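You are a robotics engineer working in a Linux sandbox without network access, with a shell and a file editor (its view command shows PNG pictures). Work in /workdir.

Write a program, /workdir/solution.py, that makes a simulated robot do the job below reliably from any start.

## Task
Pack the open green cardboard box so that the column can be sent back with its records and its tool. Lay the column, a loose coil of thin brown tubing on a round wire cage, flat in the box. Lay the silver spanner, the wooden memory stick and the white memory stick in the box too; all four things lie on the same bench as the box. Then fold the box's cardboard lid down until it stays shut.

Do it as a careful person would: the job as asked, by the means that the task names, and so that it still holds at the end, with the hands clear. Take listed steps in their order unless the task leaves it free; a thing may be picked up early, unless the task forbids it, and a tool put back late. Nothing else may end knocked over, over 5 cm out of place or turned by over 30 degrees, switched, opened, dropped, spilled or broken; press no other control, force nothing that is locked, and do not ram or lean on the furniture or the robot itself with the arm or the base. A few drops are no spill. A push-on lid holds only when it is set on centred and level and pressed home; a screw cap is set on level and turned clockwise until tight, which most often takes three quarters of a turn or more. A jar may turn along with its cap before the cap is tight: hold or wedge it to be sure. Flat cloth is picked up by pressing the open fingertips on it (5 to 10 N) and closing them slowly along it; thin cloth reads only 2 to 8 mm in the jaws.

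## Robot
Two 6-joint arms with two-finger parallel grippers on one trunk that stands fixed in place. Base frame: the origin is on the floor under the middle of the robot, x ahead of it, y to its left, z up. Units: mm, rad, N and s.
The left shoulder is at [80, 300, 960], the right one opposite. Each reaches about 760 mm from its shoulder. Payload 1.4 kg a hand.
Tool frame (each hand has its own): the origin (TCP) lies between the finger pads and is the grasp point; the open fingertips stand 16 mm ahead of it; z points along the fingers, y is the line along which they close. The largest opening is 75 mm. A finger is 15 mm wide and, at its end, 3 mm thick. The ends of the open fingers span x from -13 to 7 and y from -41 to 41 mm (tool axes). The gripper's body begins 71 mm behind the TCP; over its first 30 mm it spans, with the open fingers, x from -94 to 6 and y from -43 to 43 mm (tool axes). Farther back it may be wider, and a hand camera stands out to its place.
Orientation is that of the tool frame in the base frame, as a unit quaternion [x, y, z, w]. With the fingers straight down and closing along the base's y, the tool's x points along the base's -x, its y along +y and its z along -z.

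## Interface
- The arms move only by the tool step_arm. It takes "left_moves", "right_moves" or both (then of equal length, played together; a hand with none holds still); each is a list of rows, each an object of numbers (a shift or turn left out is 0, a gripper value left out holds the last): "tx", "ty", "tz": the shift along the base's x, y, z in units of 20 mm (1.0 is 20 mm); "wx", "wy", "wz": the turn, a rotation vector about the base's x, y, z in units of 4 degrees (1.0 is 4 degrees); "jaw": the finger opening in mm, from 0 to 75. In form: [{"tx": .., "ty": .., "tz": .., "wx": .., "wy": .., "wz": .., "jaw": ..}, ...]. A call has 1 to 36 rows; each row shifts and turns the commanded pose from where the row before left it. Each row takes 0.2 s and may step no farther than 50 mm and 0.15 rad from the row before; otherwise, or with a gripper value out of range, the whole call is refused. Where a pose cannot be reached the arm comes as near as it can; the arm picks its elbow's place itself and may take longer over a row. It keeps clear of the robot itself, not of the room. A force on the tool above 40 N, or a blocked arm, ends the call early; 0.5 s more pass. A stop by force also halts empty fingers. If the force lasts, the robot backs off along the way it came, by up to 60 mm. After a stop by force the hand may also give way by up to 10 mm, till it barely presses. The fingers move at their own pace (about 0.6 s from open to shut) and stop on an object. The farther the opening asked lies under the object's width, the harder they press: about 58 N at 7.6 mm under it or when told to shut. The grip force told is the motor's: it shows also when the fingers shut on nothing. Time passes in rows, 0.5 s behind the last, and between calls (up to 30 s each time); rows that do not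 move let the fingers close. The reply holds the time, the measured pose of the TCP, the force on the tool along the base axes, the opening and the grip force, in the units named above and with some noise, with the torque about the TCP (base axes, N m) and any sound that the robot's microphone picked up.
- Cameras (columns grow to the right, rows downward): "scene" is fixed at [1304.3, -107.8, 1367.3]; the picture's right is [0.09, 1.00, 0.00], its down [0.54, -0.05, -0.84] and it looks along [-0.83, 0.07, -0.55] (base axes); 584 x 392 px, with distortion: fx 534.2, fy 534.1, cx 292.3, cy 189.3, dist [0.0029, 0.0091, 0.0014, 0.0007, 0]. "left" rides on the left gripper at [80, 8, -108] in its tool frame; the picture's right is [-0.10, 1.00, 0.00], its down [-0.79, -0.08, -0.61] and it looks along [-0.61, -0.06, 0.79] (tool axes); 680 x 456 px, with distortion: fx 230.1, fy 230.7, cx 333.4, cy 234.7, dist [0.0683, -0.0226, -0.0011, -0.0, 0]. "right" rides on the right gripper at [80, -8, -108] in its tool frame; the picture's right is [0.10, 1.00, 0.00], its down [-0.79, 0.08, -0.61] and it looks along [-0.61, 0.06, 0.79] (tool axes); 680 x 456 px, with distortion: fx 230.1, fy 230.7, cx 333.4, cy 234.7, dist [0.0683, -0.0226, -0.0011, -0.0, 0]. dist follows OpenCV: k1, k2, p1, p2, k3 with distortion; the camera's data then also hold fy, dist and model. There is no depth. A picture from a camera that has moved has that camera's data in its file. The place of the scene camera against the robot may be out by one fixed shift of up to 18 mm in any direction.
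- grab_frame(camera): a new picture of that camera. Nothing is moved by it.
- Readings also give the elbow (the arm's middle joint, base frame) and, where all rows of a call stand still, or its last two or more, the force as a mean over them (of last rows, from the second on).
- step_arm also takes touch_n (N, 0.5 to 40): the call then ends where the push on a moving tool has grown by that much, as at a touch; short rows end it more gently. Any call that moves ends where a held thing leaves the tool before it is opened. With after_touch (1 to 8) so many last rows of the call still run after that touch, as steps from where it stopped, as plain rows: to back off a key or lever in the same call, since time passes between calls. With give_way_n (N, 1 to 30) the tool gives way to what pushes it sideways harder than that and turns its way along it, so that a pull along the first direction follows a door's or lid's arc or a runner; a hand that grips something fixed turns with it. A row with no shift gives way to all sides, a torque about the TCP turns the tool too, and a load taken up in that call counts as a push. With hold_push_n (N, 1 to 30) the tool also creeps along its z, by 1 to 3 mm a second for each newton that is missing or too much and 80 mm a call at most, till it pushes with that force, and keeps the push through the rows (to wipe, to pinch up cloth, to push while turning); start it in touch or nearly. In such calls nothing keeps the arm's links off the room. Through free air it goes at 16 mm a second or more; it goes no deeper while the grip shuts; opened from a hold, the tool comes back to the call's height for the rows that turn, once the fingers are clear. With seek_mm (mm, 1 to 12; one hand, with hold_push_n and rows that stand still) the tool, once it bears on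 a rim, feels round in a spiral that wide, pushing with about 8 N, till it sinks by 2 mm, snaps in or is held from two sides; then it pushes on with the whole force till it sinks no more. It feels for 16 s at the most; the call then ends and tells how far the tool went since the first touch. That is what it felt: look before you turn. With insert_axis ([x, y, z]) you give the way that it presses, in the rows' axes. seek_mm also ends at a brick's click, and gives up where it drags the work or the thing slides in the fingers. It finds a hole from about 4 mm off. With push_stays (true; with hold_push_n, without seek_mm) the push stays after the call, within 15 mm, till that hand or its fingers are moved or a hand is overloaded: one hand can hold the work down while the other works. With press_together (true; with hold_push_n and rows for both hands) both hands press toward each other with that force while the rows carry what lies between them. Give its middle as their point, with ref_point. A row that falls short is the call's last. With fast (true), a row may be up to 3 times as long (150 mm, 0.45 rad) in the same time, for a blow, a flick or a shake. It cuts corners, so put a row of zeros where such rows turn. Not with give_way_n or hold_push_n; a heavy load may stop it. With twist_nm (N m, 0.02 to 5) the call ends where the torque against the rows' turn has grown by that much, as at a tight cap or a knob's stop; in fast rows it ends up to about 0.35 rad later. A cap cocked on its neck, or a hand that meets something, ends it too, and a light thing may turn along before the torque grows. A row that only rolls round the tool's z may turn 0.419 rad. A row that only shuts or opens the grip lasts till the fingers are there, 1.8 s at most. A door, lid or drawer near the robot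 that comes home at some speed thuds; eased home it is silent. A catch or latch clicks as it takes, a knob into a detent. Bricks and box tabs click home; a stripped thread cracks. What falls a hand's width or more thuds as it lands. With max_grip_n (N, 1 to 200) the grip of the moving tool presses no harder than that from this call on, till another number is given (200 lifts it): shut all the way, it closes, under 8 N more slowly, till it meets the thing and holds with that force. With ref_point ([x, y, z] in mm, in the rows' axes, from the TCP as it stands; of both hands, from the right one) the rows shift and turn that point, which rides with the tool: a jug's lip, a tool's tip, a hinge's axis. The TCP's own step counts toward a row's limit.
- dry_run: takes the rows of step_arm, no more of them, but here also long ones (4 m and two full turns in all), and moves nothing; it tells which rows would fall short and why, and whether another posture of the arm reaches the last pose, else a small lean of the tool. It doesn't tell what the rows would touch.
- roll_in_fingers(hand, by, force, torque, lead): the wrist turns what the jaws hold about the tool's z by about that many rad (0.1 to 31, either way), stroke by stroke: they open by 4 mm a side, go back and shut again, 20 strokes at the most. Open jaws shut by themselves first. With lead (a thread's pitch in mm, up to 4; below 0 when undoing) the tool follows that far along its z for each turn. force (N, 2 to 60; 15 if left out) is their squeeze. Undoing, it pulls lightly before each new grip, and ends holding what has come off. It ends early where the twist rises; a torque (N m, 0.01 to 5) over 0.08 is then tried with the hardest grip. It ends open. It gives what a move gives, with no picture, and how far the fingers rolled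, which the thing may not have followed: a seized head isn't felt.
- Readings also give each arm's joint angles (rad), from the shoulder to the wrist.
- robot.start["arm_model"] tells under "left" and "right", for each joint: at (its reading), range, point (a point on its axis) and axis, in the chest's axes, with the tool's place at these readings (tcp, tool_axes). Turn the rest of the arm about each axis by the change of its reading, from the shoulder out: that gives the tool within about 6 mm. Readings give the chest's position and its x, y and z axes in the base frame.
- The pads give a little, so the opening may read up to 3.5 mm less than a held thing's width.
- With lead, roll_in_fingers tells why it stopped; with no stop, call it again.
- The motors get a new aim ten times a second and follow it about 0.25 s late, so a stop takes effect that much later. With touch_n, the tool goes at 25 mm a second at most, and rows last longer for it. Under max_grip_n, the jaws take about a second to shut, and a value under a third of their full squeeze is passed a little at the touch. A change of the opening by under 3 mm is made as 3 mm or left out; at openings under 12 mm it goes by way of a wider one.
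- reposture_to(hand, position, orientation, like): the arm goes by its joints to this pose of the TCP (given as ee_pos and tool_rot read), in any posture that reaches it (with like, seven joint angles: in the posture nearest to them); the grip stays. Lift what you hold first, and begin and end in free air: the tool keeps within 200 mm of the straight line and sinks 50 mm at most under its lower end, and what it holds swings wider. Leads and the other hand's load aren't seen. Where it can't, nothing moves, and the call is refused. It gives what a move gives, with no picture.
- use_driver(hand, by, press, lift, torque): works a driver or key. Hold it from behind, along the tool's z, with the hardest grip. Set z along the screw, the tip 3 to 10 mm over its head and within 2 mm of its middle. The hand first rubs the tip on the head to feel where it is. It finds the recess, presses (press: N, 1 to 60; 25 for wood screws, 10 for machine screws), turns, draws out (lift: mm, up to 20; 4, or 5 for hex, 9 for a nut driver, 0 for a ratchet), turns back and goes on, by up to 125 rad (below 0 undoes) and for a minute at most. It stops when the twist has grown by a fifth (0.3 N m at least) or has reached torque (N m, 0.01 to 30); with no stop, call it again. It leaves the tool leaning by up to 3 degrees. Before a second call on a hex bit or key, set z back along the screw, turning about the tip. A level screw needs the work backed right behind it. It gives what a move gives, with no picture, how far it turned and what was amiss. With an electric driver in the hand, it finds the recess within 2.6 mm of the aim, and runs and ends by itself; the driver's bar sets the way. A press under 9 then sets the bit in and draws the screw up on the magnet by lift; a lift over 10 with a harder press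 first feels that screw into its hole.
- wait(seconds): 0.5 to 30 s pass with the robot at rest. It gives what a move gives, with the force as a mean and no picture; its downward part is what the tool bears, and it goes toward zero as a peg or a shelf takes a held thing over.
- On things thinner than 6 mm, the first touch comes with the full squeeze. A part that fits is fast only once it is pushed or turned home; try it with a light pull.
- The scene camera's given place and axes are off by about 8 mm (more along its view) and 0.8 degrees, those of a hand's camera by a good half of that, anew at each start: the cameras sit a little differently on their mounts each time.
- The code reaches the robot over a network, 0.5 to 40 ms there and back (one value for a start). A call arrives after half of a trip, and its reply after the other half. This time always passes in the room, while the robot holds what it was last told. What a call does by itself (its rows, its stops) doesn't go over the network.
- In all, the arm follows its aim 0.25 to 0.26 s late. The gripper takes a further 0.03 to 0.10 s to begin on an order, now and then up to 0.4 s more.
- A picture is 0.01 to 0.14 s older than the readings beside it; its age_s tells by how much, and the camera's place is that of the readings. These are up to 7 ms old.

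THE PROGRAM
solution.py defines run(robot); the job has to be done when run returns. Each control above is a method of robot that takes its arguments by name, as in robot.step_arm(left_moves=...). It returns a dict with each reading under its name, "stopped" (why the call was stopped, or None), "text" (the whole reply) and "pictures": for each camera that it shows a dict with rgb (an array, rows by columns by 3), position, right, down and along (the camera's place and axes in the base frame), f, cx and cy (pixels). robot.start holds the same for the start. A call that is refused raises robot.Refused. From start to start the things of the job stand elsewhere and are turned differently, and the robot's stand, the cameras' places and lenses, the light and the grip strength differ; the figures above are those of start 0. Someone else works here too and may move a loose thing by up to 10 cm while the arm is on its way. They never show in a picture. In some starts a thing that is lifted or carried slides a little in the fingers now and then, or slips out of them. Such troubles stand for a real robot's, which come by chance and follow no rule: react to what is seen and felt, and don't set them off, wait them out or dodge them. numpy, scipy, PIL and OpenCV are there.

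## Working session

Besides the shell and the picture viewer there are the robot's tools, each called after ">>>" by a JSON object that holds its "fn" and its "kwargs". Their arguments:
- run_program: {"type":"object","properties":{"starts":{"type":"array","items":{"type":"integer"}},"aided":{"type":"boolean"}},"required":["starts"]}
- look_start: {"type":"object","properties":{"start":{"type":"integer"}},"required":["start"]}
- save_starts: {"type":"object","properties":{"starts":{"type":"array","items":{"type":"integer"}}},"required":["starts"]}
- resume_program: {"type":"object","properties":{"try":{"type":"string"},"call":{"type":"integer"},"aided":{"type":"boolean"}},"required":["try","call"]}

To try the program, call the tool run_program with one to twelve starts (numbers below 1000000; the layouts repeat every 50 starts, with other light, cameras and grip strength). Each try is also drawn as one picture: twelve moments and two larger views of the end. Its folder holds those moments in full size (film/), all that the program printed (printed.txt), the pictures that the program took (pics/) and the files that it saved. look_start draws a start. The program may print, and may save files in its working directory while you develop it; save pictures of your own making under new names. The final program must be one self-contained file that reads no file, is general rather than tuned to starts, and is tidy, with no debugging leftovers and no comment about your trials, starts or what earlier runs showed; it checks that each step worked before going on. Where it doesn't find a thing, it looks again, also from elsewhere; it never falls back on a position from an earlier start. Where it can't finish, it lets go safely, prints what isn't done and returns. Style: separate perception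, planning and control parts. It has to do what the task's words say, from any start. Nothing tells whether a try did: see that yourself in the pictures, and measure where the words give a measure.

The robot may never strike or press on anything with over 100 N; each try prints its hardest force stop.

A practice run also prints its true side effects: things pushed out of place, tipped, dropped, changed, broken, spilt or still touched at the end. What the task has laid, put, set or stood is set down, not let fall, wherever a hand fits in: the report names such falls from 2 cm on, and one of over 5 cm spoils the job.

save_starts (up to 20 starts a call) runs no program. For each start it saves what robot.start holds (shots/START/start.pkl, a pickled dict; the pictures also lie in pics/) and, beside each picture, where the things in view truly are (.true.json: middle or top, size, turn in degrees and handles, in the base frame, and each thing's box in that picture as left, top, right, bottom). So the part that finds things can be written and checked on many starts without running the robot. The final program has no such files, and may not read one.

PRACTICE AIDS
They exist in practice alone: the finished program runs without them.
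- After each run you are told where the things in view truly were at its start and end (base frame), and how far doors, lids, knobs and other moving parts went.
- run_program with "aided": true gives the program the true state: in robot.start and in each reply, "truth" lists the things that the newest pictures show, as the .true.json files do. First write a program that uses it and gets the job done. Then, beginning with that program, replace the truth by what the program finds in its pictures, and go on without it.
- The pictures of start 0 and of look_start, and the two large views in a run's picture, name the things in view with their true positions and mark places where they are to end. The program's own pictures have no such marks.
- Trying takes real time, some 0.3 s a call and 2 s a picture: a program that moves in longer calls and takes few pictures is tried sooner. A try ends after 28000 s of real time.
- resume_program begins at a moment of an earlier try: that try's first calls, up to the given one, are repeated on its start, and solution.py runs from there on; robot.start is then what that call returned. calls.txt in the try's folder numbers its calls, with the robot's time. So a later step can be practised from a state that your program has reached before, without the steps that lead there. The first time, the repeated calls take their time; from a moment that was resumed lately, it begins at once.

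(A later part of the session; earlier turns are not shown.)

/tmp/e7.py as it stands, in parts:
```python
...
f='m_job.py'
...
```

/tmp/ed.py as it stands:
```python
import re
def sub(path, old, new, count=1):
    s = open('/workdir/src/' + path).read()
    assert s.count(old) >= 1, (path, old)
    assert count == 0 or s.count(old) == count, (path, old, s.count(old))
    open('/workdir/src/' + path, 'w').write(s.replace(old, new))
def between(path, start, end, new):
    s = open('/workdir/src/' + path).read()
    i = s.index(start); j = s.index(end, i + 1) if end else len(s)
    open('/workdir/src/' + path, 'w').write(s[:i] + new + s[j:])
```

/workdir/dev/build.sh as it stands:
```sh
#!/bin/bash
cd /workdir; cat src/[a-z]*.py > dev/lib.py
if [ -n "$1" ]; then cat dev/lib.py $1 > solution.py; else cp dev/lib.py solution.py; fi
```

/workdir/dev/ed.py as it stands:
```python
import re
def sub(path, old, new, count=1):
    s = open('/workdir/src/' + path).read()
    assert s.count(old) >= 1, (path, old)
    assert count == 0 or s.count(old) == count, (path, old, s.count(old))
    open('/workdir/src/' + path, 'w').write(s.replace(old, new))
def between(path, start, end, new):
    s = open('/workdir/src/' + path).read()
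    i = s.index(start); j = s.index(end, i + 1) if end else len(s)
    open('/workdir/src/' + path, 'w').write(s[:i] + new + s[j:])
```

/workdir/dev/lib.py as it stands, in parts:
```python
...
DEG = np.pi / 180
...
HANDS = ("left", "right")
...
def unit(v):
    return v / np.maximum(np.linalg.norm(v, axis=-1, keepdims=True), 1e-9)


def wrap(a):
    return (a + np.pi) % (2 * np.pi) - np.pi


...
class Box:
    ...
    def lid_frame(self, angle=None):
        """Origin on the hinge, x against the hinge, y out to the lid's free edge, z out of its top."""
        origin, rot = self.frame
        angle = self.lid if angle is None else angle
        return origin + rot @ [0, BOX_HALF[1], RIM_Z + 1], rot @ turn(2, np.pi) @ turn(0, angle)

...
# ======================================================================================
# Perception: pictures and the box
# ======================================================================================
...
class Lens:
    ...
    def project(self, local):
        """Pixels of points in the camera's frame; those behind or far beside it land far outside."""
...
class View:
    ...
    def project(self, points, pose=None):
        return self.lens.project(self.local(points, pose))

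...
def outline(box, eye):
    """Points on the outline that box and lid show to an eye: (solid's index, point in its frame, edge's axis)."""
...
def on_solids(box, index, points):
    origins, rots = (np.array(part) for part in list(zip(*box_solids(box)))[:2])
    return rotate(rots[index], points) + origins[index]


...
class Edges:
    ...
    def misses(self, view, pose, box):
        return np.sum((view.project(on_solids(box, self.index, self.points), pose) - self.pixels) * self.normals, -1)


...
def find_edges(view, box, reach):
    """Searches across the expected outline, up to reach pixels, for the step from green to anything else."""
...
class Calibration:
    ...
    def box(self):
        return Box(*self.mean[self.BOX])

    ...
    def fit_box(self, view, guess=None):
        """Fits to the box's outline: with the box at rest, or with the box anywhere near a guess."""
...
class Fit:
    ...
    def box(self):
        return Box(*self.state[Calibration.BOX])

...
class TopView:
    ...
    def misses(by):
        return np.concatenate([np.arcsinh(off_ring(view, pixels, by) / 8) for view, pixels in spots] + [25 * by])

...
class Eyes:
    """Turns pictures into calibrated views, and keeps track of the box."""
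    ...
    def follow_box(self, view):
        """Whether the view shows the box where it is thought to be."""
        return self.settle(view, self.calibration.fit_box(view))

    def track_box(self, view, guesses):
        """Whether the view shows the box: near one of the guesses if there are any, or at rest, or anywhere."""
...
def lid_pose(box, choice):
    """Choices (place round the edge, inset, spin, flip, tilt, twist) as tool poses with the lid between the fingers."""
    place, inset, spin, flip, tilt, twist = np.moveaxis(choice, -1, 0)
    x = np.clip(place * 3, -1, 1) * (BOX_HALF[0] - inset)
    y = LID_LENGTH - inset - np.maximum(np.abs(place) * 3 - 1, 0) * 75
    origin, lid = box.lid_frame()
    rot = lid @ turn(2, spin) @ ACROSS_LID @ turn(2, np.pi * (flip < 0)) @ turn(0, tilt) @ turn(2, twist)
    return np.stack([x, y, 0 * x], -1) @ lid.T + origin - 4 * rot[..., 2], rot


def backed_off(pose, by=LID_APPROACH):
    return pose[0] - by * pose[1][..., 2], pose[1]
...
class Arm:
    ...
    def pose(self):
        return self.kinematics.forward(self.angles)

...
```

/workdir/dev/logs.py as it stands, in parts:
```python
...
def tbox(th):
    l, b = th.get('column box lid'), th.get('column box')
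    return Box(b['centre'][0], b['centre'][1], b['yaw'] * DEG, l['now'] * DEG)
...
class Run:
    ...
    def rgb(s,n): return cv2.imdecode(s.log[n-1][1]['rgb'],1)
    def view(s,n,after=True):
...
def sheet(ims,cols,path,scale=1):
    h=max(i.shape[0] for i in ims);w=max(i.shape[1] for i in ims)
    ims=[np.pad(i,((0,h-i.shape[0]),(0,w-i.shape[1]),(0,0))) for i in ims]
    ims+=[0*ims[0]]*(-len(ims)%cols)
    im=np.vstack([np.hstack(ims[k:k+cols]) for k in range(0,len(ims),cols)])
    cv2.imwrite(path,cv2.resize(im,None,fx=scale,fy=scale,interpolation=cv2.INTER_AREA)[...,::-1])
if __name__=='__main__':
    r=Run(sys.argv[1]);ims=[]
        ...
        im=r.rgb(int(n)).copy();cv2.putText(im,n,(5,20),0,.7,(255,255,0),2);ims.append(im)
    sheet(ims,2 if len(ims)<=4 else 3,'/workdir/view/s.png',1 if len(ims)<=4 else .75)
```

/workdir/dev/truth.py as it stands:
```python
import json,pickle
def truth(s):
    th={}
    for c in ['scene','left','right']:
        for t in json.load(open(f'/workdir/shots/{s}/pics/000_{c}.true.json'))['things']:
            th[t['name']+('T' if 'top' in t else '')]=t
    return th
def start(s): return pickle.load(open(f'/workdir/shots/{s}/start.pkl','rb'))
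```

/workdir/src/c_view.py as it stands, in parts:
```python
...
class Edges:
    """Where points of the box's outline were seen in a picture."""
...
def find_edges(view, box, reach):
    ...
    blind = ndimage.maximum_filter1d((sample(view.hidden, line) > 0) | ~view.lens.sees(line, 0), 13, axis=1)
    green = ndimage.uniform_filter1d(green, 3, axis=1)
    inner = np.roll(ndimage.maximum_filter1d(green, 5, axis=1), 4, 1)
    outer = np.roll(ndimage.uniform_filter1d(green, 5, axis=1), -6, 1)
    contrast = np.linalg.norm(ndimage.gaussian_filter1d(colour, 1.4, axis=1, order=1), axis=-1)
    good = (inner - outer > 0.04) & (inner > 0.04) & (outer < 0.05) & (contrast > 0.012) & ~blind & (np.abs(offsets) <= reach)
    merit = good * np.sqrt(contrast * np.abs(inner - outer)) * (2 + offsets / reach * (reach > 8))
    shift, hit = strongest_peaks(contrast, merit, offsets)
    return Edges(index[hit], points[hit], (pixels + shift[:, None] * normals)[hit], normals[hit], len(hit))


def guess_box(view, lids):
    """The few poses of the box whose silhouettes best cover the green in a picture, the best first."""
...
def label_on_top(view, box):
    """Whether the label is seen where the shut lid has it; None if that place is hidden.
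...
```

```bash
cd /workdir/dev; cat > box1.py <<'E'
from logs import *
from truth import *
from multiprocessing import Pool
np.set_printoptions(precision=1,suppress=True,linewidth=200)
def job(s):
    st=start(s);th=truth(s);E=Eyes(st);fits=[]
    st0=E.settle
    def settle(v,f): fits.append(f);return st0(v,f)
    E.settle=settle
    v=E.view('scene',st['pictures']['scene'],st,{});ok=E.track_box(v,())
    b=E.box;t=tbox(th)
    for h in HANDS:
        if ok: E.follow_box(E.view(h,st['pictures'][h],st,{}))
    b2=E.box
    o,rot=t.lid_frame();e=unit((v.told[0]-o)@rot-[0,107,0])
    err=lambda b:np.array([b.x-t.x,b.y-t.y,wrap(b.yaw-t.yaw)/DEG,(b.lid-t.lid)/DEG])
    return s,ok,f"{s} {ok} cam {v.told[0].round()} edge {np.degrees(np.arcsin(e[2])):.0f} fits {[(f.count,round(f.share,2)) for f in fits]} err {err(b)} {err(b2)}",abs(np.degrees(np.arcsin(e[2]))),min([f.share for f in fits]+[1]),np.abs(err(b2)),np.array(st['pictures']['scene']['rgb'])
if __name__=='__main__':
    S=[int(a) for a in sys.argv[1:]]
    with Pool(2) as p: R=p.map(job,S)
    for s,ok,txt,edge,sh,err,_ in R:
        if not ok or edge<8 or sh<.75 or (err>[10,10,2,3]).any(): print(txt)
    ims=[]
    for r in R:
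        im=cv2.resize(r[-1],(292,196),interpolation=cv2.INTER_AREA);cv2.putText(im,str(r[0]),(2,14),0,.5,(255,0,0),2);ims.append(im)
    sheet(ims[-40:],6,'/workdir/view/s.png')
E
time OMP_NUM_THREADS=1 python box1.py $(seq 0 39) $(seq 100 139)
```

```text
multiprocessing.pool.RemoteTraceback: 
"""
Traceback (most recent call last):
  File "/workdir/dev/box1.py", line 11, in job
    b=E.box;t=tbox(th)
              ~~~~^^^^
  File "/workdir/dev/logs.py", line 7, in tbox
    return Box(b['centre'][0], b['centre'][1], b['yaw'] * DEG, l['now'] * DEG)
               ~^^^^^^^^^^
TypeError: 'NoneType' object is not subscriptable
"""

The above exception was the direct cause of the following exception:

Traceback (most recent call last):
  File "/workdir/dev/box1.py", line 20, in <module>
    with Pool(2) as p: R=p.map(job,S)
                         ~~~~~^^^^^^^
TypeError: 'NoneType' object is not subscriptable

real	0m15.076s
user	0m28.094s
sys	0m0.284s
```

View /workdir/view/s.png

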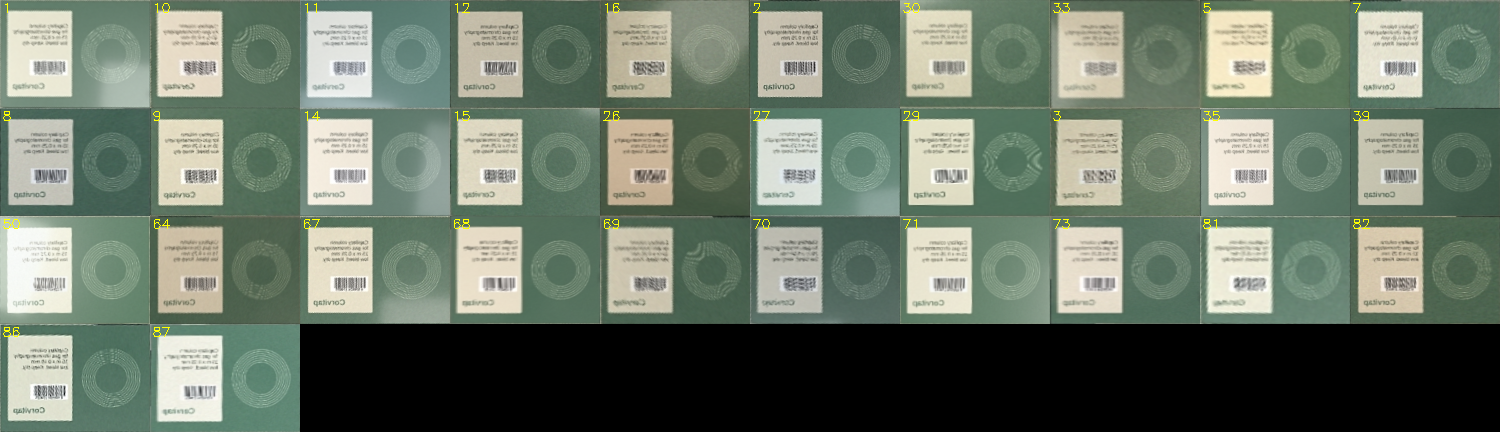

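```bash
cd /workdir/dev; sed -i "s/th=truth(s);E/th={**truth(s%50),**truth(s)};E/; s/b=E.box;t=tbox(th)/b=E.box;t=tbox(th) if 'column box' in th else (print(s,'no truth') or b)/" box1.py; time OMP_NUM_THREADS=1 python box1.py $(seq 0 39) $(seq 100 139)
```

```text
8 no truth
24 no truth
28 no truth
108 no truth
124 no truth
128 no truth
33 no truth
133 no truth
3 True cam [ 966.  679. 1421.] edge 4 fits [(132, 0.9), (35, 0.97), (75, 0.97)] err [-0.3 -1.2 -0.2  0.1] [ 0.6 -3.3  0.   0.1]
4 True cam [1004.  405. 1618.] edge 5 fits [(173, 0.95), (38, 0.95), (87, 0.96)] err [ 9.6  3.9 -0.6  0.5] [ 0.7 -0.6 -0.6  0.4]
7 True cam [1277.  311. 1503.] edge -43 fits [(227, 0.99), (58, 0.95), (43, 0.67)] err [ 2.8 -2.2 -0.   0.7] [-0.3 -0.3 -0.2  0.6]
8 True cam [1271.  -30. 1462.] edge -7 fits [(221, 0.97), (42, 1.0), (0, 0.0)] err [0. 0. 0. 0.] [ 3.3  2.3 -0.  -0. ]
10 True cam [ 964. -611. 1382.] edge -32 fits [(217, 0.95), (54, 0.98), (52, 0.7)] err [-1.1 11.3 -0.4  0.5] [-0.   0.1 -0.5  0.5]
11 True cam [ 673.  470. 1680.] edge 4 fits [(115, 0.66), (55, 0.96), (82, 0.91)] err [-7.6  2.5 -0.4  0.1] [-1.3 -0.2 -0.4  1.4]
12 True cam [1144.  156. 1527.] edge 8 fits [(177, 0.97), (46, 1.0), (76, 0.9)] err [ 4.6 -8.5  0.4  0.1] [-0.7 -2.6  0.4  0.2]
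13 True cam [ 634.  883. 1941.] edge 8 fits [(156, 0.91), (68, 0.92), (66, 0.8)] err [ 20.9 -12.9  -0.2   0.7] [ 1.3 -1.4 -0.6  0.4]
14 True cam [ 971.  192. 1693.] edge -20 fits [(196, 0.88), (60, 0.83), (54, 0.68)] err [12.9 13.1 -0.   0.2] [1.8 7.1 0.  0. ]
16 True cam [1078.  346. 1608.] edge 4 fits [(136, 0.88), (65, 0.92), (108, 1.0)] err [-14.1   1.4  -1.    0.3] [-3.1  1.7 -0.5  0.3]
18 True cam [1192.  160. 1501.] edge -6 fits [(216, 0.95), (49, 0.89), (43, 0.81)] err [-0.2  6.5  0.1  0.5] [ 1.9 -2.   0.6  0.6]
19 True cam [1092.  -42. 1606.] edge -32 fits [(226, 0.99), (41, 0.61), (37, 0.9)] err [7.5 4.  0.4 0.7] [-4.7 -2.5  1.2  0.6]
20 True cam [ 752. -657. 1516.] edge -4 fits [(168, 0.97), (55, 0.62), (50, 0.94)] err [ 5.9  8.9 -0.3  0.2] [ 5.3  1.  -0.3  0.1]
21 True cam [1137.   33. 1593.] edge 3 fits [(153, 0.85), (51, 0.91), (72, 0.95)] err [9.5 7.3 0.1 0.6] [ 1.3  0.7 -0.   0.5]
22 True cam [ 320. -631. 1968.] edge -5 fits [(197, 0.87), (47, 0.98), (52, 0.98)] err [13.5 -6.8 -0.2  0.1] [-0.6  0.6  0.2  0.4]
23 True cam [1462.  351. 1750.] edge -4 fits [(224, 0.99), (75, 1.0), (59, 0.98)] err [ -1.5 -13.5  -0.4  -0.4] [ 0.7 -3.4 -0.7 -0.2]
26 True cam [1133. -381. 1440.] edge 4 fits [(192, 0.97), (67, 0.96), (52, 0.95)] err [-13.4   8.6   0.5  -0.4] [-0.9  1.7  0.3 -0.2]
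28 True cam [1370. -196. 1707.] edge -18 fits [(214, 0.93), (49, 0.96), (0, 0.0)] err [0. 0. 0. 0.] [-9.7  1.7  0.4 -0.1]
29 True cam [1007. -499. 1432.] edge -7 fits [(206, 0.98), (51, 0.61), (52, 0.93)] err [-3.3 12.2  0.2 -0.3] [ 1.6  0.8  0.5 -0.4]
37 True cam [ 986.    0. 1644.] edge 12 fits [(130, 0.82), (40, 0.57), (51, 1.0)] err [  0.9 -11.6  -0.2  -0.3] [ 1.6 -4.1 -0.4 -0.2]
39 True cam [1086.   41. 1519.] edge -2 fits [(222, 0.99), (36, 0.97), (76, 0.97)] err [21.7 -2.6 -0.2  0.8] [ 7.2 -0.5 -0.6  0.7]
100 True cam [1359. -115. 1861.] edge 13 fits [(200, 0.98), (63, 0.94), (47, 0.61)] err [ 4.5 29.  -0.3 -0.9] [-3.   5.2 -0.1 -0.2]
101 True cam [ 717.  979. 1784.] edge 4 fits [(149, 0.79), (51, 0.89), (57, 0.97)] err [18.9 -7.4  1.1  0.2] [ 0.6 -0.3  0.6 -0. ]
103 True cam [ 917.  941. 1765.] edge -2 fits [(170, 0.96), (32, 0.94), (70, 0.96)] err [18.4  6.2  0.2 -0.3] [ 2.2 -1.4  0.  -0.1]
104 True cam [ 913.  425. 1671.] edge 10 fits [(162, 0.98), (47, 0.85), (0, 0.0)] err [25.2 -4.8  0.2  1.1] [12.9 -5.4  0.1  0.9]
108 True cam [1220.  273. 1532.] edge 14 fits [(182, 0.85), (50, 0.96), (0, 0.0)] err [0. 0. 0. 0.] [  8.9 -13.7   0.6   0.2]
110 True cam [1145.   -2. 1588.] edge -38 fits [(228, 1.0), (56, 0.95), (44, 0.59)] err [ 5.3 16.  -1.2  0.7] [ 0.9  0.2 -0.8  0.7]
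111 True cam [ 749.  893. 1762.] edge 4 fits [(110, 0.65), (52, 0.98), (77, 0.89)] err [-1.  -3.4 -0.3 -0.1] [-1.4 -0.7 -0.5 -0. ]
112 True cam [1527.  104. 1590.] edge 2 fits [(180, 0.91), (45, 1.0), (84, 0.91)] err [  1.6 -22.9   0.9  -0.1] [-2.  -1.   0.3 -0.3]
115 True cam [1589.  -79. 1556.] edge 1 fits [(200, 0.99), (73, 0.88), (41, 0.85)] err [-19.9   9.4   0.2   0.2] [-2.2  5.   0.3  0.2]
116 True cam [ 993.  403. 1640.] edge -2 fits [(205, 0.99), (68, 0.93), (107, 0.98)] err [16.   2.4  0.3 -0.1] [-2.5  1.7 -0.4 -0.1]
118 True cam [ 977.  219. 1690.] edge -7 fits [(212, 0.95), (61, 0.9), (41, 0.93)] err [12.4  9.8  0.3 -0.1] [ 0.6  0.6  0.5 -0.2]
119 True cam [1023.  278. 1624.] edge -31 fits [(195, 0.96), (48, 0.61), (46, 1.0)] err [ -4.5 -11.3   0.9   0.2] [-13.6  -8.2   1.3   0.1]
120 True cam [1178. -183. 1436.] edge -41 fits [(213, 0.93), (45, 0.52), (49, 0.98)] err [ 3.3 -7.5  0.3  0.8] [-3.8 -6.1  0.3  0.7]
122 True cam [ 1174. -1597.  2064.] edge 21 fits [(195, 0.97), (52, 1.0), (0, 0.0)] err [-15.   28.2  -0.2   0.4] [-4.8  8.2 -0.2  0.2]
123 True cam [1580.   88. 1648.] edge 8 fits [(160, 0.84), (67, 0.99), (56, 0.97)] err [-0.6  8.4 -0.4 -0. ] [ 0.7 -0.1 -0.4 -0. ]
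128 True cam [1118.  308. 1466.] edge 8 fits [(178, 0.97), (56, 1.0), (76, 1.0)] err [0. 0. 0. 0.] [ 3.3 14.7 -0.  -0.2]
129 True cam [ 894. -555. 1486.] edge -14 fits [(204, 0.96), (34, 0.4), (39, 0.87)] err [-8.2 -4.5  0.7  0.1] [-6.7  1.1  0.8  0. ]
130 True cam [ 108.  754. 1950.] edge -4 fits [(123, 0.84), (97, 0.99), (44, 0.96)] err [-12.9  -7.6   0.2   0.5] [-0.6  0.   0.2  0.3]
132 True cam [1013.   37. 1706.] edge -6 fits [(206, 0.92), (40, 0.98), (77, 0.96)] err [ 0.9 -1.8  0.4  0.2] [-1.1  2.1  0.3  0.1]
135 True cam [1322. -362. 1686.] edge -17 fits [(220, 0.96), (53, 0.96), (0, 0.0)] err [ 0.2 -3.7  0.1  0.1] [-2.4  5.9 -0.3  0.1]
137 True cam [ 993.   80. 1636.] edge 7 fits [(143, 0.83), (44, 0.59), (51, 0.98)] err [10.9  0.2 -0.2  0.5] [ 1.6 -1.1 -0.3  0.4]
139 True cam [1118.   41. 1480.] edge -3 fits [(216, 0.96), (39, 0.95), (72, 0.96)] err [-3.7 -4.   0.7  0.5] [ 0.7 -0.6  0.4  0.6]
real	0m22.065s
user	0m41.895s
sys	0m0.322s
```

View /workdir/view/s.png

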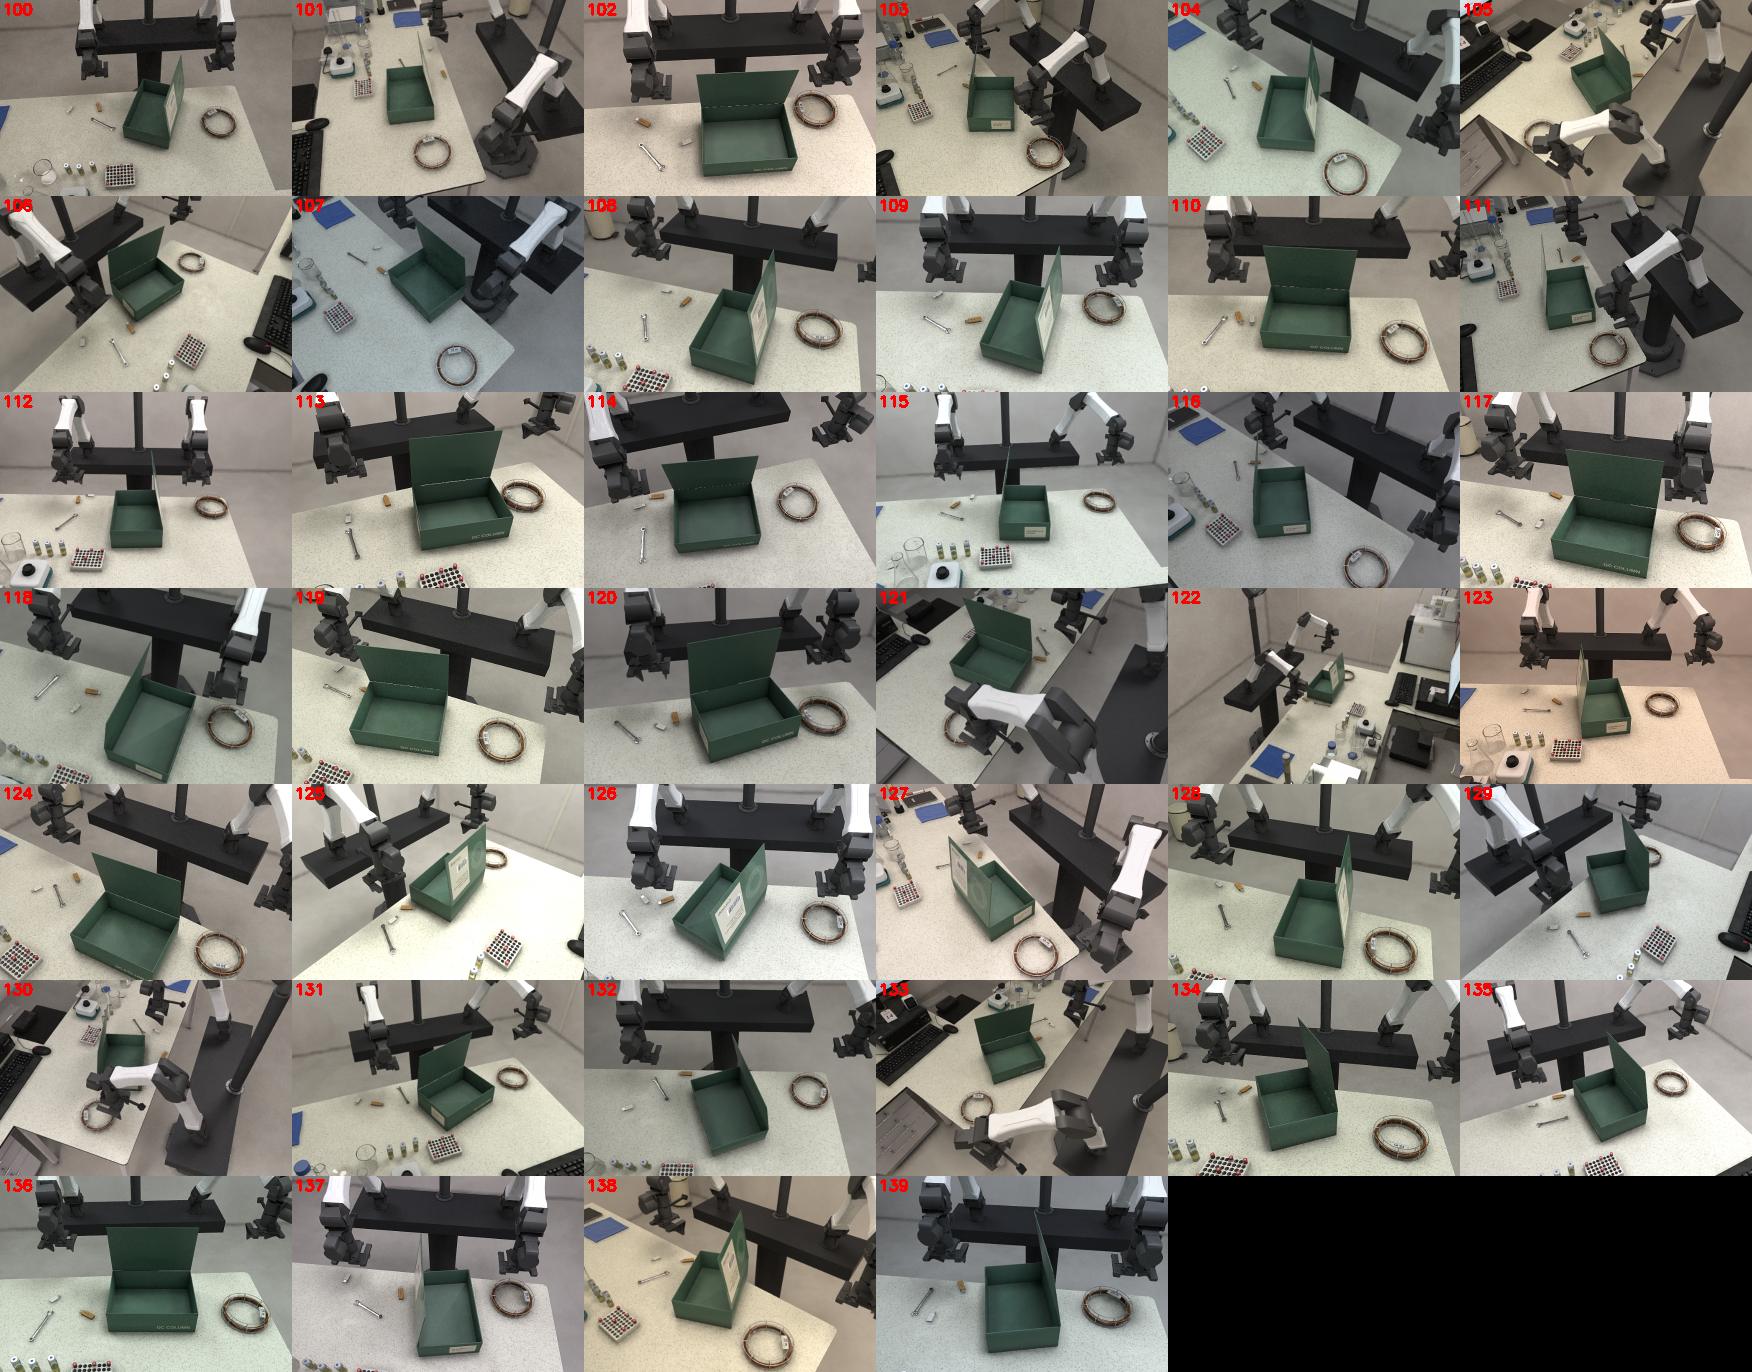

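```bash
cd /workdir/dev; cat > box2.py <<'E'
from logs import *
from truth import *
import lib
def draw(v,b,rgb,Z=3):
    idx,pts,ax=outline(b,v.pose[0]);px=v.project(on_solids(b,idx,pts));e=find_edges(v,b,3)
    c=px.mean(0).astype(int);x0,y0=max(c[0]-90,0),max(c[1]-110,0)
    im=cv2.resize(rgb[y0:y0+220,x0:x0+180],None,fx=Z,fy=Z,interpolation=cv2.INTER_CUBIC)
    for p in px: cv2.circle(im,tuple(((p-[x0,y0]+.5)*Z).astype(int).tolist()),1,(255,0,0),-1)
    for p in e.pixels[np.abs(e.misses(v,v.pose,b))<1]: cv2.circle(im,tuple(((p-[x0,y0]+.5)*Z).astype(int).tolist()),2,(0,255,255),-1)
    return im
if __name__=='__main__':
  ims=[]
  for s in sys.argv[1:]:
    st=start(s);E=Eyes(st);v=E.view('scene',st['pictures']['scene'],st,{});E.track_box(v,())
    ims.append(draw(v,E.box,np.array(st['pictures']['scene']['rgb'])))
  sheet(ims,3,'/workdir/view/s.png')
E
OMP_NUM_THREADS=1 python box2.py 11 111 101 137 130 123
```

```text
(no output)
```

View /workdir/view/s.png

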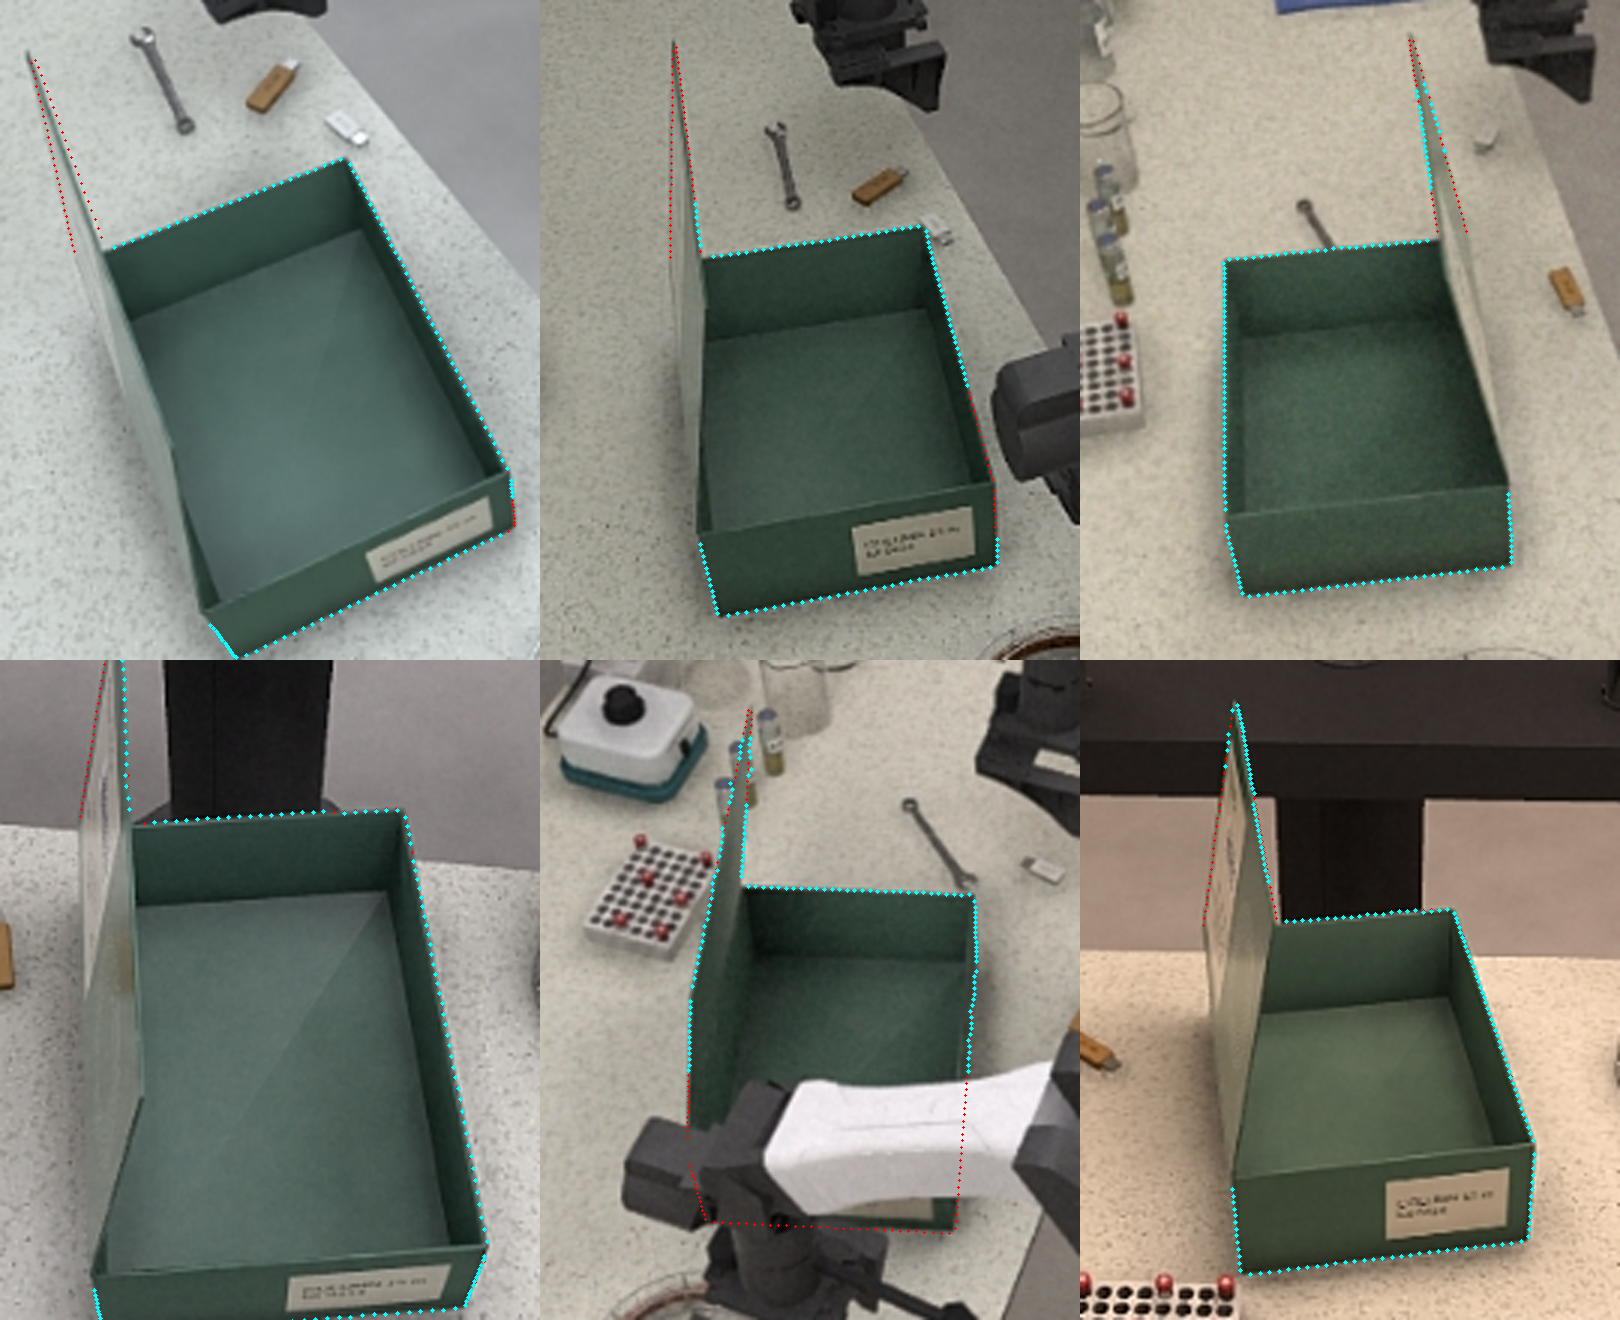

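```bash
cd /workdir; cat > /tmp/e3.py <<'E'
import sys; sys.path.insert(0,'/workdir/dev')
from ed import *
sub('c_view.py', '''    return Edges(index[hit], points[hit], (pixels + shift[:, None] * normals)[hit], normals[hit], len(hit))


def guess_box''', '''    origin, lid = box.lid_frame()
    faint = (index == 1) & (np.abs(unit(view.pose[0] - origin) @ lid[:, 2]) < 0.15)     # edge-on, the lid mirrors the room
    return Edges(index[hit], points[hit], (pixels + shift[:, None] * normals)[hit], normals[hit], int(np.sum(hit | ~faint)))


def guess_box''')
E
python /tmp/e3.py; dev/build.sh dev/dbg.py; cd dev; cat > box3.py <<'E'
from logs import *
import os
from multiprocessing import Pool
def job(d):
    r=Run(os.path.basename(d));out=[]
    for n in [i+1 for i,e in enumerate(r.log) if e[0]=='scene']:
        v=r.view(n);f=r.E.calibration.fit_box(v);out.append((f.count,round(f.share,2),n,label_on_top(v,f.box),f.box.shut))
    return d.split('/')[-1],v.told[0].round(),min(out)[:3],min(out,key=lambda o:o[1])[:3],sum(o[3] is not None and o[3]!=o[4] for o in out),out[-1][3]
with Pool(2) as p:
    for x in p.map(job,[d for d in sorted(glob.glob('/workdir/runs/01[4-9]_start*')) if os.path.exists(d+'/log.pkl') and '018' not in d]): print(*x)
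E
time OMP_NUM_THREADS=1 python box3.py;  OMP_NUM_THREADS=1 python box1.py $(seq 0 39) $(seq 100 139) | awk '/True|False/' | sed 's/cam.*edge/edge/; s/), (.*err \(.*\] \)\[.*/) \1/' | awk '{printf "%s | ", $0}'
```

```text
014_start1 [ 852. -346. 1684.] (154, 0.98, 85) (185, 0.89, 27) 0 True
014_start10 [ 964. -611. 1382.] (131, 0.87, 73) (131, 0.87, 73) 0 True
014_start11 [ 673.  470. 1680.] (72, 0.64, 6) (72, 0.64, 6) 9 True
014_start12 [1144.  156. 1527.] (164, 0.94, 24) (192, 0.93, 51) 0 True
014_start16 [1078.  346. 1608.] (124, 0.75, 52) (134, 0.68, 20) 0 True
014_start2 [1155.  172. 1449.] (138, 0.99, 90) (173, 0.85, 39) 0 True
014_start30 [ 875. -277. 1663.] (133, 0.8, 20) (155, 0.79, 4) 0 True
014_start33 [ 418. -941. 1736.] (84, 0.97, 62) (108, 0.72, 90) 0 True
014_start5 [1591.   12. 1625.] (121, 0.65, 61) (131, 0.64, 30) 0 True
014_start7 [1277.  311. 1503.] (128, 0.97, 93) (184, 0.92, 126) 0 True
014_start8 [1271.  -30. 1462.] (163, 0.96, 73) (174, 0.87, 42) 0 True
014_start9 [1258.  107. 1897.] (131, 0.85, 28) (148, 0.83, 68) 0 True
017_start14 [ 971.  192. 1693.] (145, 0.87, 87) (178, 0.8, 18) 0 True
017_start15 [1180.  192. 1544.] (164, 0.98, 21) (189, 0.97, 36) 0 True
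019_start50 [1031. -225. 1655.] (115, 0.78, 35) (115, 0.78, 35) 4 True
019_start64 [1234.  169. 1396.] (153, 0.78, 74) (153, 0.78, 74) 0 True
019_start67 [1030.  365. 1515.] (147, 0.91, 19) (147, 0.91, 19) 0 True
019_start68 [1263.  -68. 1398.] (101, 0.88, 25) (150, 0.69, 49) 0 True
019_start69 [1410. -554. 1549.] (164, 0.9, 48) (167, 0.87, 33) 0 True
019_start70 [ 818. -572. 1561.] (159, 0.96, 59) (189, 0.92, 52) 0 True
019_start71 [1073.   13. 1647.] (112, 0.69, 53) (139, 0.68, 46) 0 True
019_start73 [1309.  243. 1384.] (117, 0.63, 56) (135, 0.62, 30) 0 True
019_start81 [ 1179. -1014.  2112.] (144, 0.85, 72) (162, 0.85, 60) 0 True
019_start82 [1233.  155. 1464.] (161, 0.95, 74) (173, 0.81, 69) 0 True
019_start86 [1178.  -84. 1637.] (160, 0.92, 31) (166, 0.87, 39) 0 True
019_start87 [1198.   98. 1411.] (117, 0.94, 21) (141, 0.92, 71) 0 True
3 True edge 4 fits [(132, 1.0) [-0.3 -1.2 -0.2  0.1]  | 4 True edge 5 fits [(173, 0.95) [ 9.6  3.9 -0.6  0.5]  | 7 True edge -43 fits [(227, 0.99) [ 2.8 -2.2 -0.   0.7]  | 8 True edge -7 fits [(221, 0.97) [0. 0. 0. 0.]  | 10 True edge -32 fits [(217, 0.95) [-1.1 11.3 -0.4  0.5]  | 11 True edge 4 fits [(115, 0.93) [-7.6  2.5 -0.4  0.1]  | 12 True edge 8 fits [(177, 0.97) [ 4.6 -8.5  0.4  0.1]  | 13 True edge 8 fits [(156, 1.0) [ 20.9 -12.9  -0.2   0.7]  | 14 True edge -20 fits [(196, 0.88) [12.9 13.1 -0.   0.2]  | 16 True edge 4 fits [(136, 1.0) [-14.1   1.4  -1.    0.3]  | 18 True edge -6 fits [(216, 0.95) [-0.2  6.5  0.1  0.5]  | 19 True edge -32 fits [(226, 0.99) [7.5 4.  0.4 0.7]  | 20 True edge -4 fits [(168, 0.99) [ 5.9  8.9 -0.3  0.2]  | 21 True edge 3 fits [(153, 0.91) [9.5 7.3 0.1 0.6]  | 22 True edge -5 fits [(197, 0.99) [13.5 -6.8 -0.2  0.1]  | 23 True edge -4 fits [(224, 0.99) [ -1.5 -13.5  -0.4  -0.4]  | 26 True edge 4 fits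 [(192, 1.0) [-13.4   8.6   0.5  -0.4]  | 28 True edge -18 fits [(214, 0.93) [0. 0. 0. 0.]  | 29 True edge -7 fits [(206, 0.99) [-3.3 12.2  0.2 -0.3]  | 37 True edge 12 fits [(130, 0.82) [  0.9 -11.6  -0.2  -0.3]  | 39 True edge -2 fits [(222, 0.99) [21.7 -2.6 -0.2  0.8]  | 100 True edge 13 fits [(200, 0.98) [ 4.5 29.  -0.3 -0.9]  | 101 True edge 4 fits [(149, 1.0) [18.9 -7.4  1.1  0.2]  | 103 True edge -2 fits [(170, 0.98) [18.4  6.2  0.2 -0.3]  | 104 True edge 10 fits [(162, 0.98) [25.2 -4.8  0.2  1.1]  | 108 True edge 14 fits [(182, 0.85) [0. 0. 0. 0.]  | 110 True edge -38 fits [(228, 1.0) [ 5.3 16.  -1.2  0.7]  | 111 True edge 4 fits [(110, 0.98) [-1.  -3.4 -0.3 -0.1]  | 112 True edge 2 fits [(180, 0.98) [  1.6 -22.9   0.9  -0.1]  | 115 True edge 1 fits [(200, 1.0) [-19.9   9.4   0.2   0.2]  | 116 True edge -2 fits [(205, 1.0) [16.   2.4  0.3 -0.1]  | 118 True edge -7 fits [(212, 0.95) [12.4  9.8  0.3 -0.1]  | 119 True edge -31 fits [(195, 0.96) [ -4.5 -11.3   0.9   0.2]  | 120 True edge -41 fits [(213, 0.93) [ 3.3 -7.5  0.3  0.8]  | 122 True edge 21 fits [(195, 0.97) [-15.   28.2  -0.2   0.4]  | 123 True edge 8 fits [(160, 0.95) [-0.6  8.4 -0.4 -0. ]  | 128 True edge 8 fits [(178, 0.97) [0. 0. 0. 0.]  | 129 True edge -14 fits [(204, 0.96) [-8.2 -4.5  0.7  0.1]  | 130 True edge -4 fits [(123, 0.93) [-12.9  -7.6   0.2   0.5]  | 132 True edge -6 fits [(206, 0.92) [ 0.9 -1.8  0.4  0.2]  | 135 True edge -17 fits [(220, 0.96) [ 0.2 -3.7  0.1  0.1]  | 137 True edge 7 fits [(143, 0.95) [10.9  0.2 -0.2  0.5]  | 139 True edge -3 fits [(216, 0.97) [-3.7 -4.   0.7  0.5]  | 
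real	0m33.931s
user	1m3.449s
sys	0m0.839s
```

```bash
cd /workdir/dev; grep -n "fit\|swing\|SETB" ../runs/014_start11/trace.txt | head -14 | cut -c1-110; cat > box4.py <<'E'
from box2 import *
ims=[]
for a in sys.argv[1:]:
    d,n=a.split(':');r=Run(d);v=r.view(int(n));ims.append(draw(v,r.E.box,r.rgb(int(n))))
sheet(ims,3,'/workdir/view/s.png')
E
OMP_NUM_THREADS=1 python box4.py 019_start73:30 014_start5:30 019_start71:46 019_start68:49 014_start16:20 014_start33:90
```

```text
2:[    0 c2 p2]    fit left ok  n49 0.60 s1 err [  1.9  -1.5  -0.5 -80.2] off [ 0.  -0.  -0.  -0.1 -0.8 -0.5] 
3:[    0 c3 p3]    fit right ok  n76 0.79 s2 err [  1.6  -0.7  -0.7 -80.4] off [ 0.1 -0.  -0.  -1.1  1.4 -2.1]
6:[    7 c7 p5]    fit left ok  n101 0.71 s4 err [  1.2  -1.9  -0.7 -80.6] off [ 0.1 -0.2  0.   0.6 -1.  -0.4]
8:[   12 c10 p7]    fit left ok  n78 0.65 s4 err [  1.   -1.1  -0.5 -80.4] off [-0.1 -0.3  0.1  0.4 -1.  -0.8]
10:[   17 c13 p9]    fit left ok  n105 0.68 s7 err [ -0.2  -0.5  -0.3 -80. ] off [-0.2 -0.5  0.2  1.2 -0.6 -0.
13:[   26 c17 p11]    fit right ok  n121 0.77 s1 err [  0.3  -0.4  -0.3 -80.2] off [ 0.2 -0.1 -0.1 -0.7  1.5 -
15:[   31 c20 p13]    fit right ok  n101 0.66 s2 err [ -0.2  -0.9  -0.4 -80. ] off [ 0.3 -0.2 -0.2 -0.2  1.4 -
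22:[   37 c24 p16]    fit left ok  n78 0.97 s3 err [ -0.2  -1.2  -0.4 -80.6] off [-0.2 -0.3  0.2  1.1 -0.4 -0.
23:[   37 c25 p17]    fit right ok  n86 0.93 s0 err [ -0.   -1.1  -0.3 -80.7] off [ 0.3 -0.3 -0.2 -0.   1.5 -2
29:[   37 c25 p17] swing_lid 1.710422666954443
30:[   37 c25 p17]    plan_swing 29 [0.94, 0.25, 14.92, -1.63, 0.31, -0.2, 33.19, 0.38, 23.73, -3.22, -0.63, 0
31:[   37 c25 p17]    plan_swing 34 [-0.23, -0.31, 25.58, -1.33, -0.4, 0.59, 71.11, -0.42, 19.06, -0.12, 0.26,
33:[   69 c28 p19]    fit left ok  n87 0.75 s1 err [  0.2  -1.2  -0.4 -80.4] off [-0.2 -0.2  0.6  0.7 -0.5 -0.
39:[   94 c52 p22]    fit left ok  n100 0.99 s4 err [ 0.1 -2.7 -0.4  0.3] off [-0.2 -0.   0.6  0.8 -0.6 -0.6] 
```

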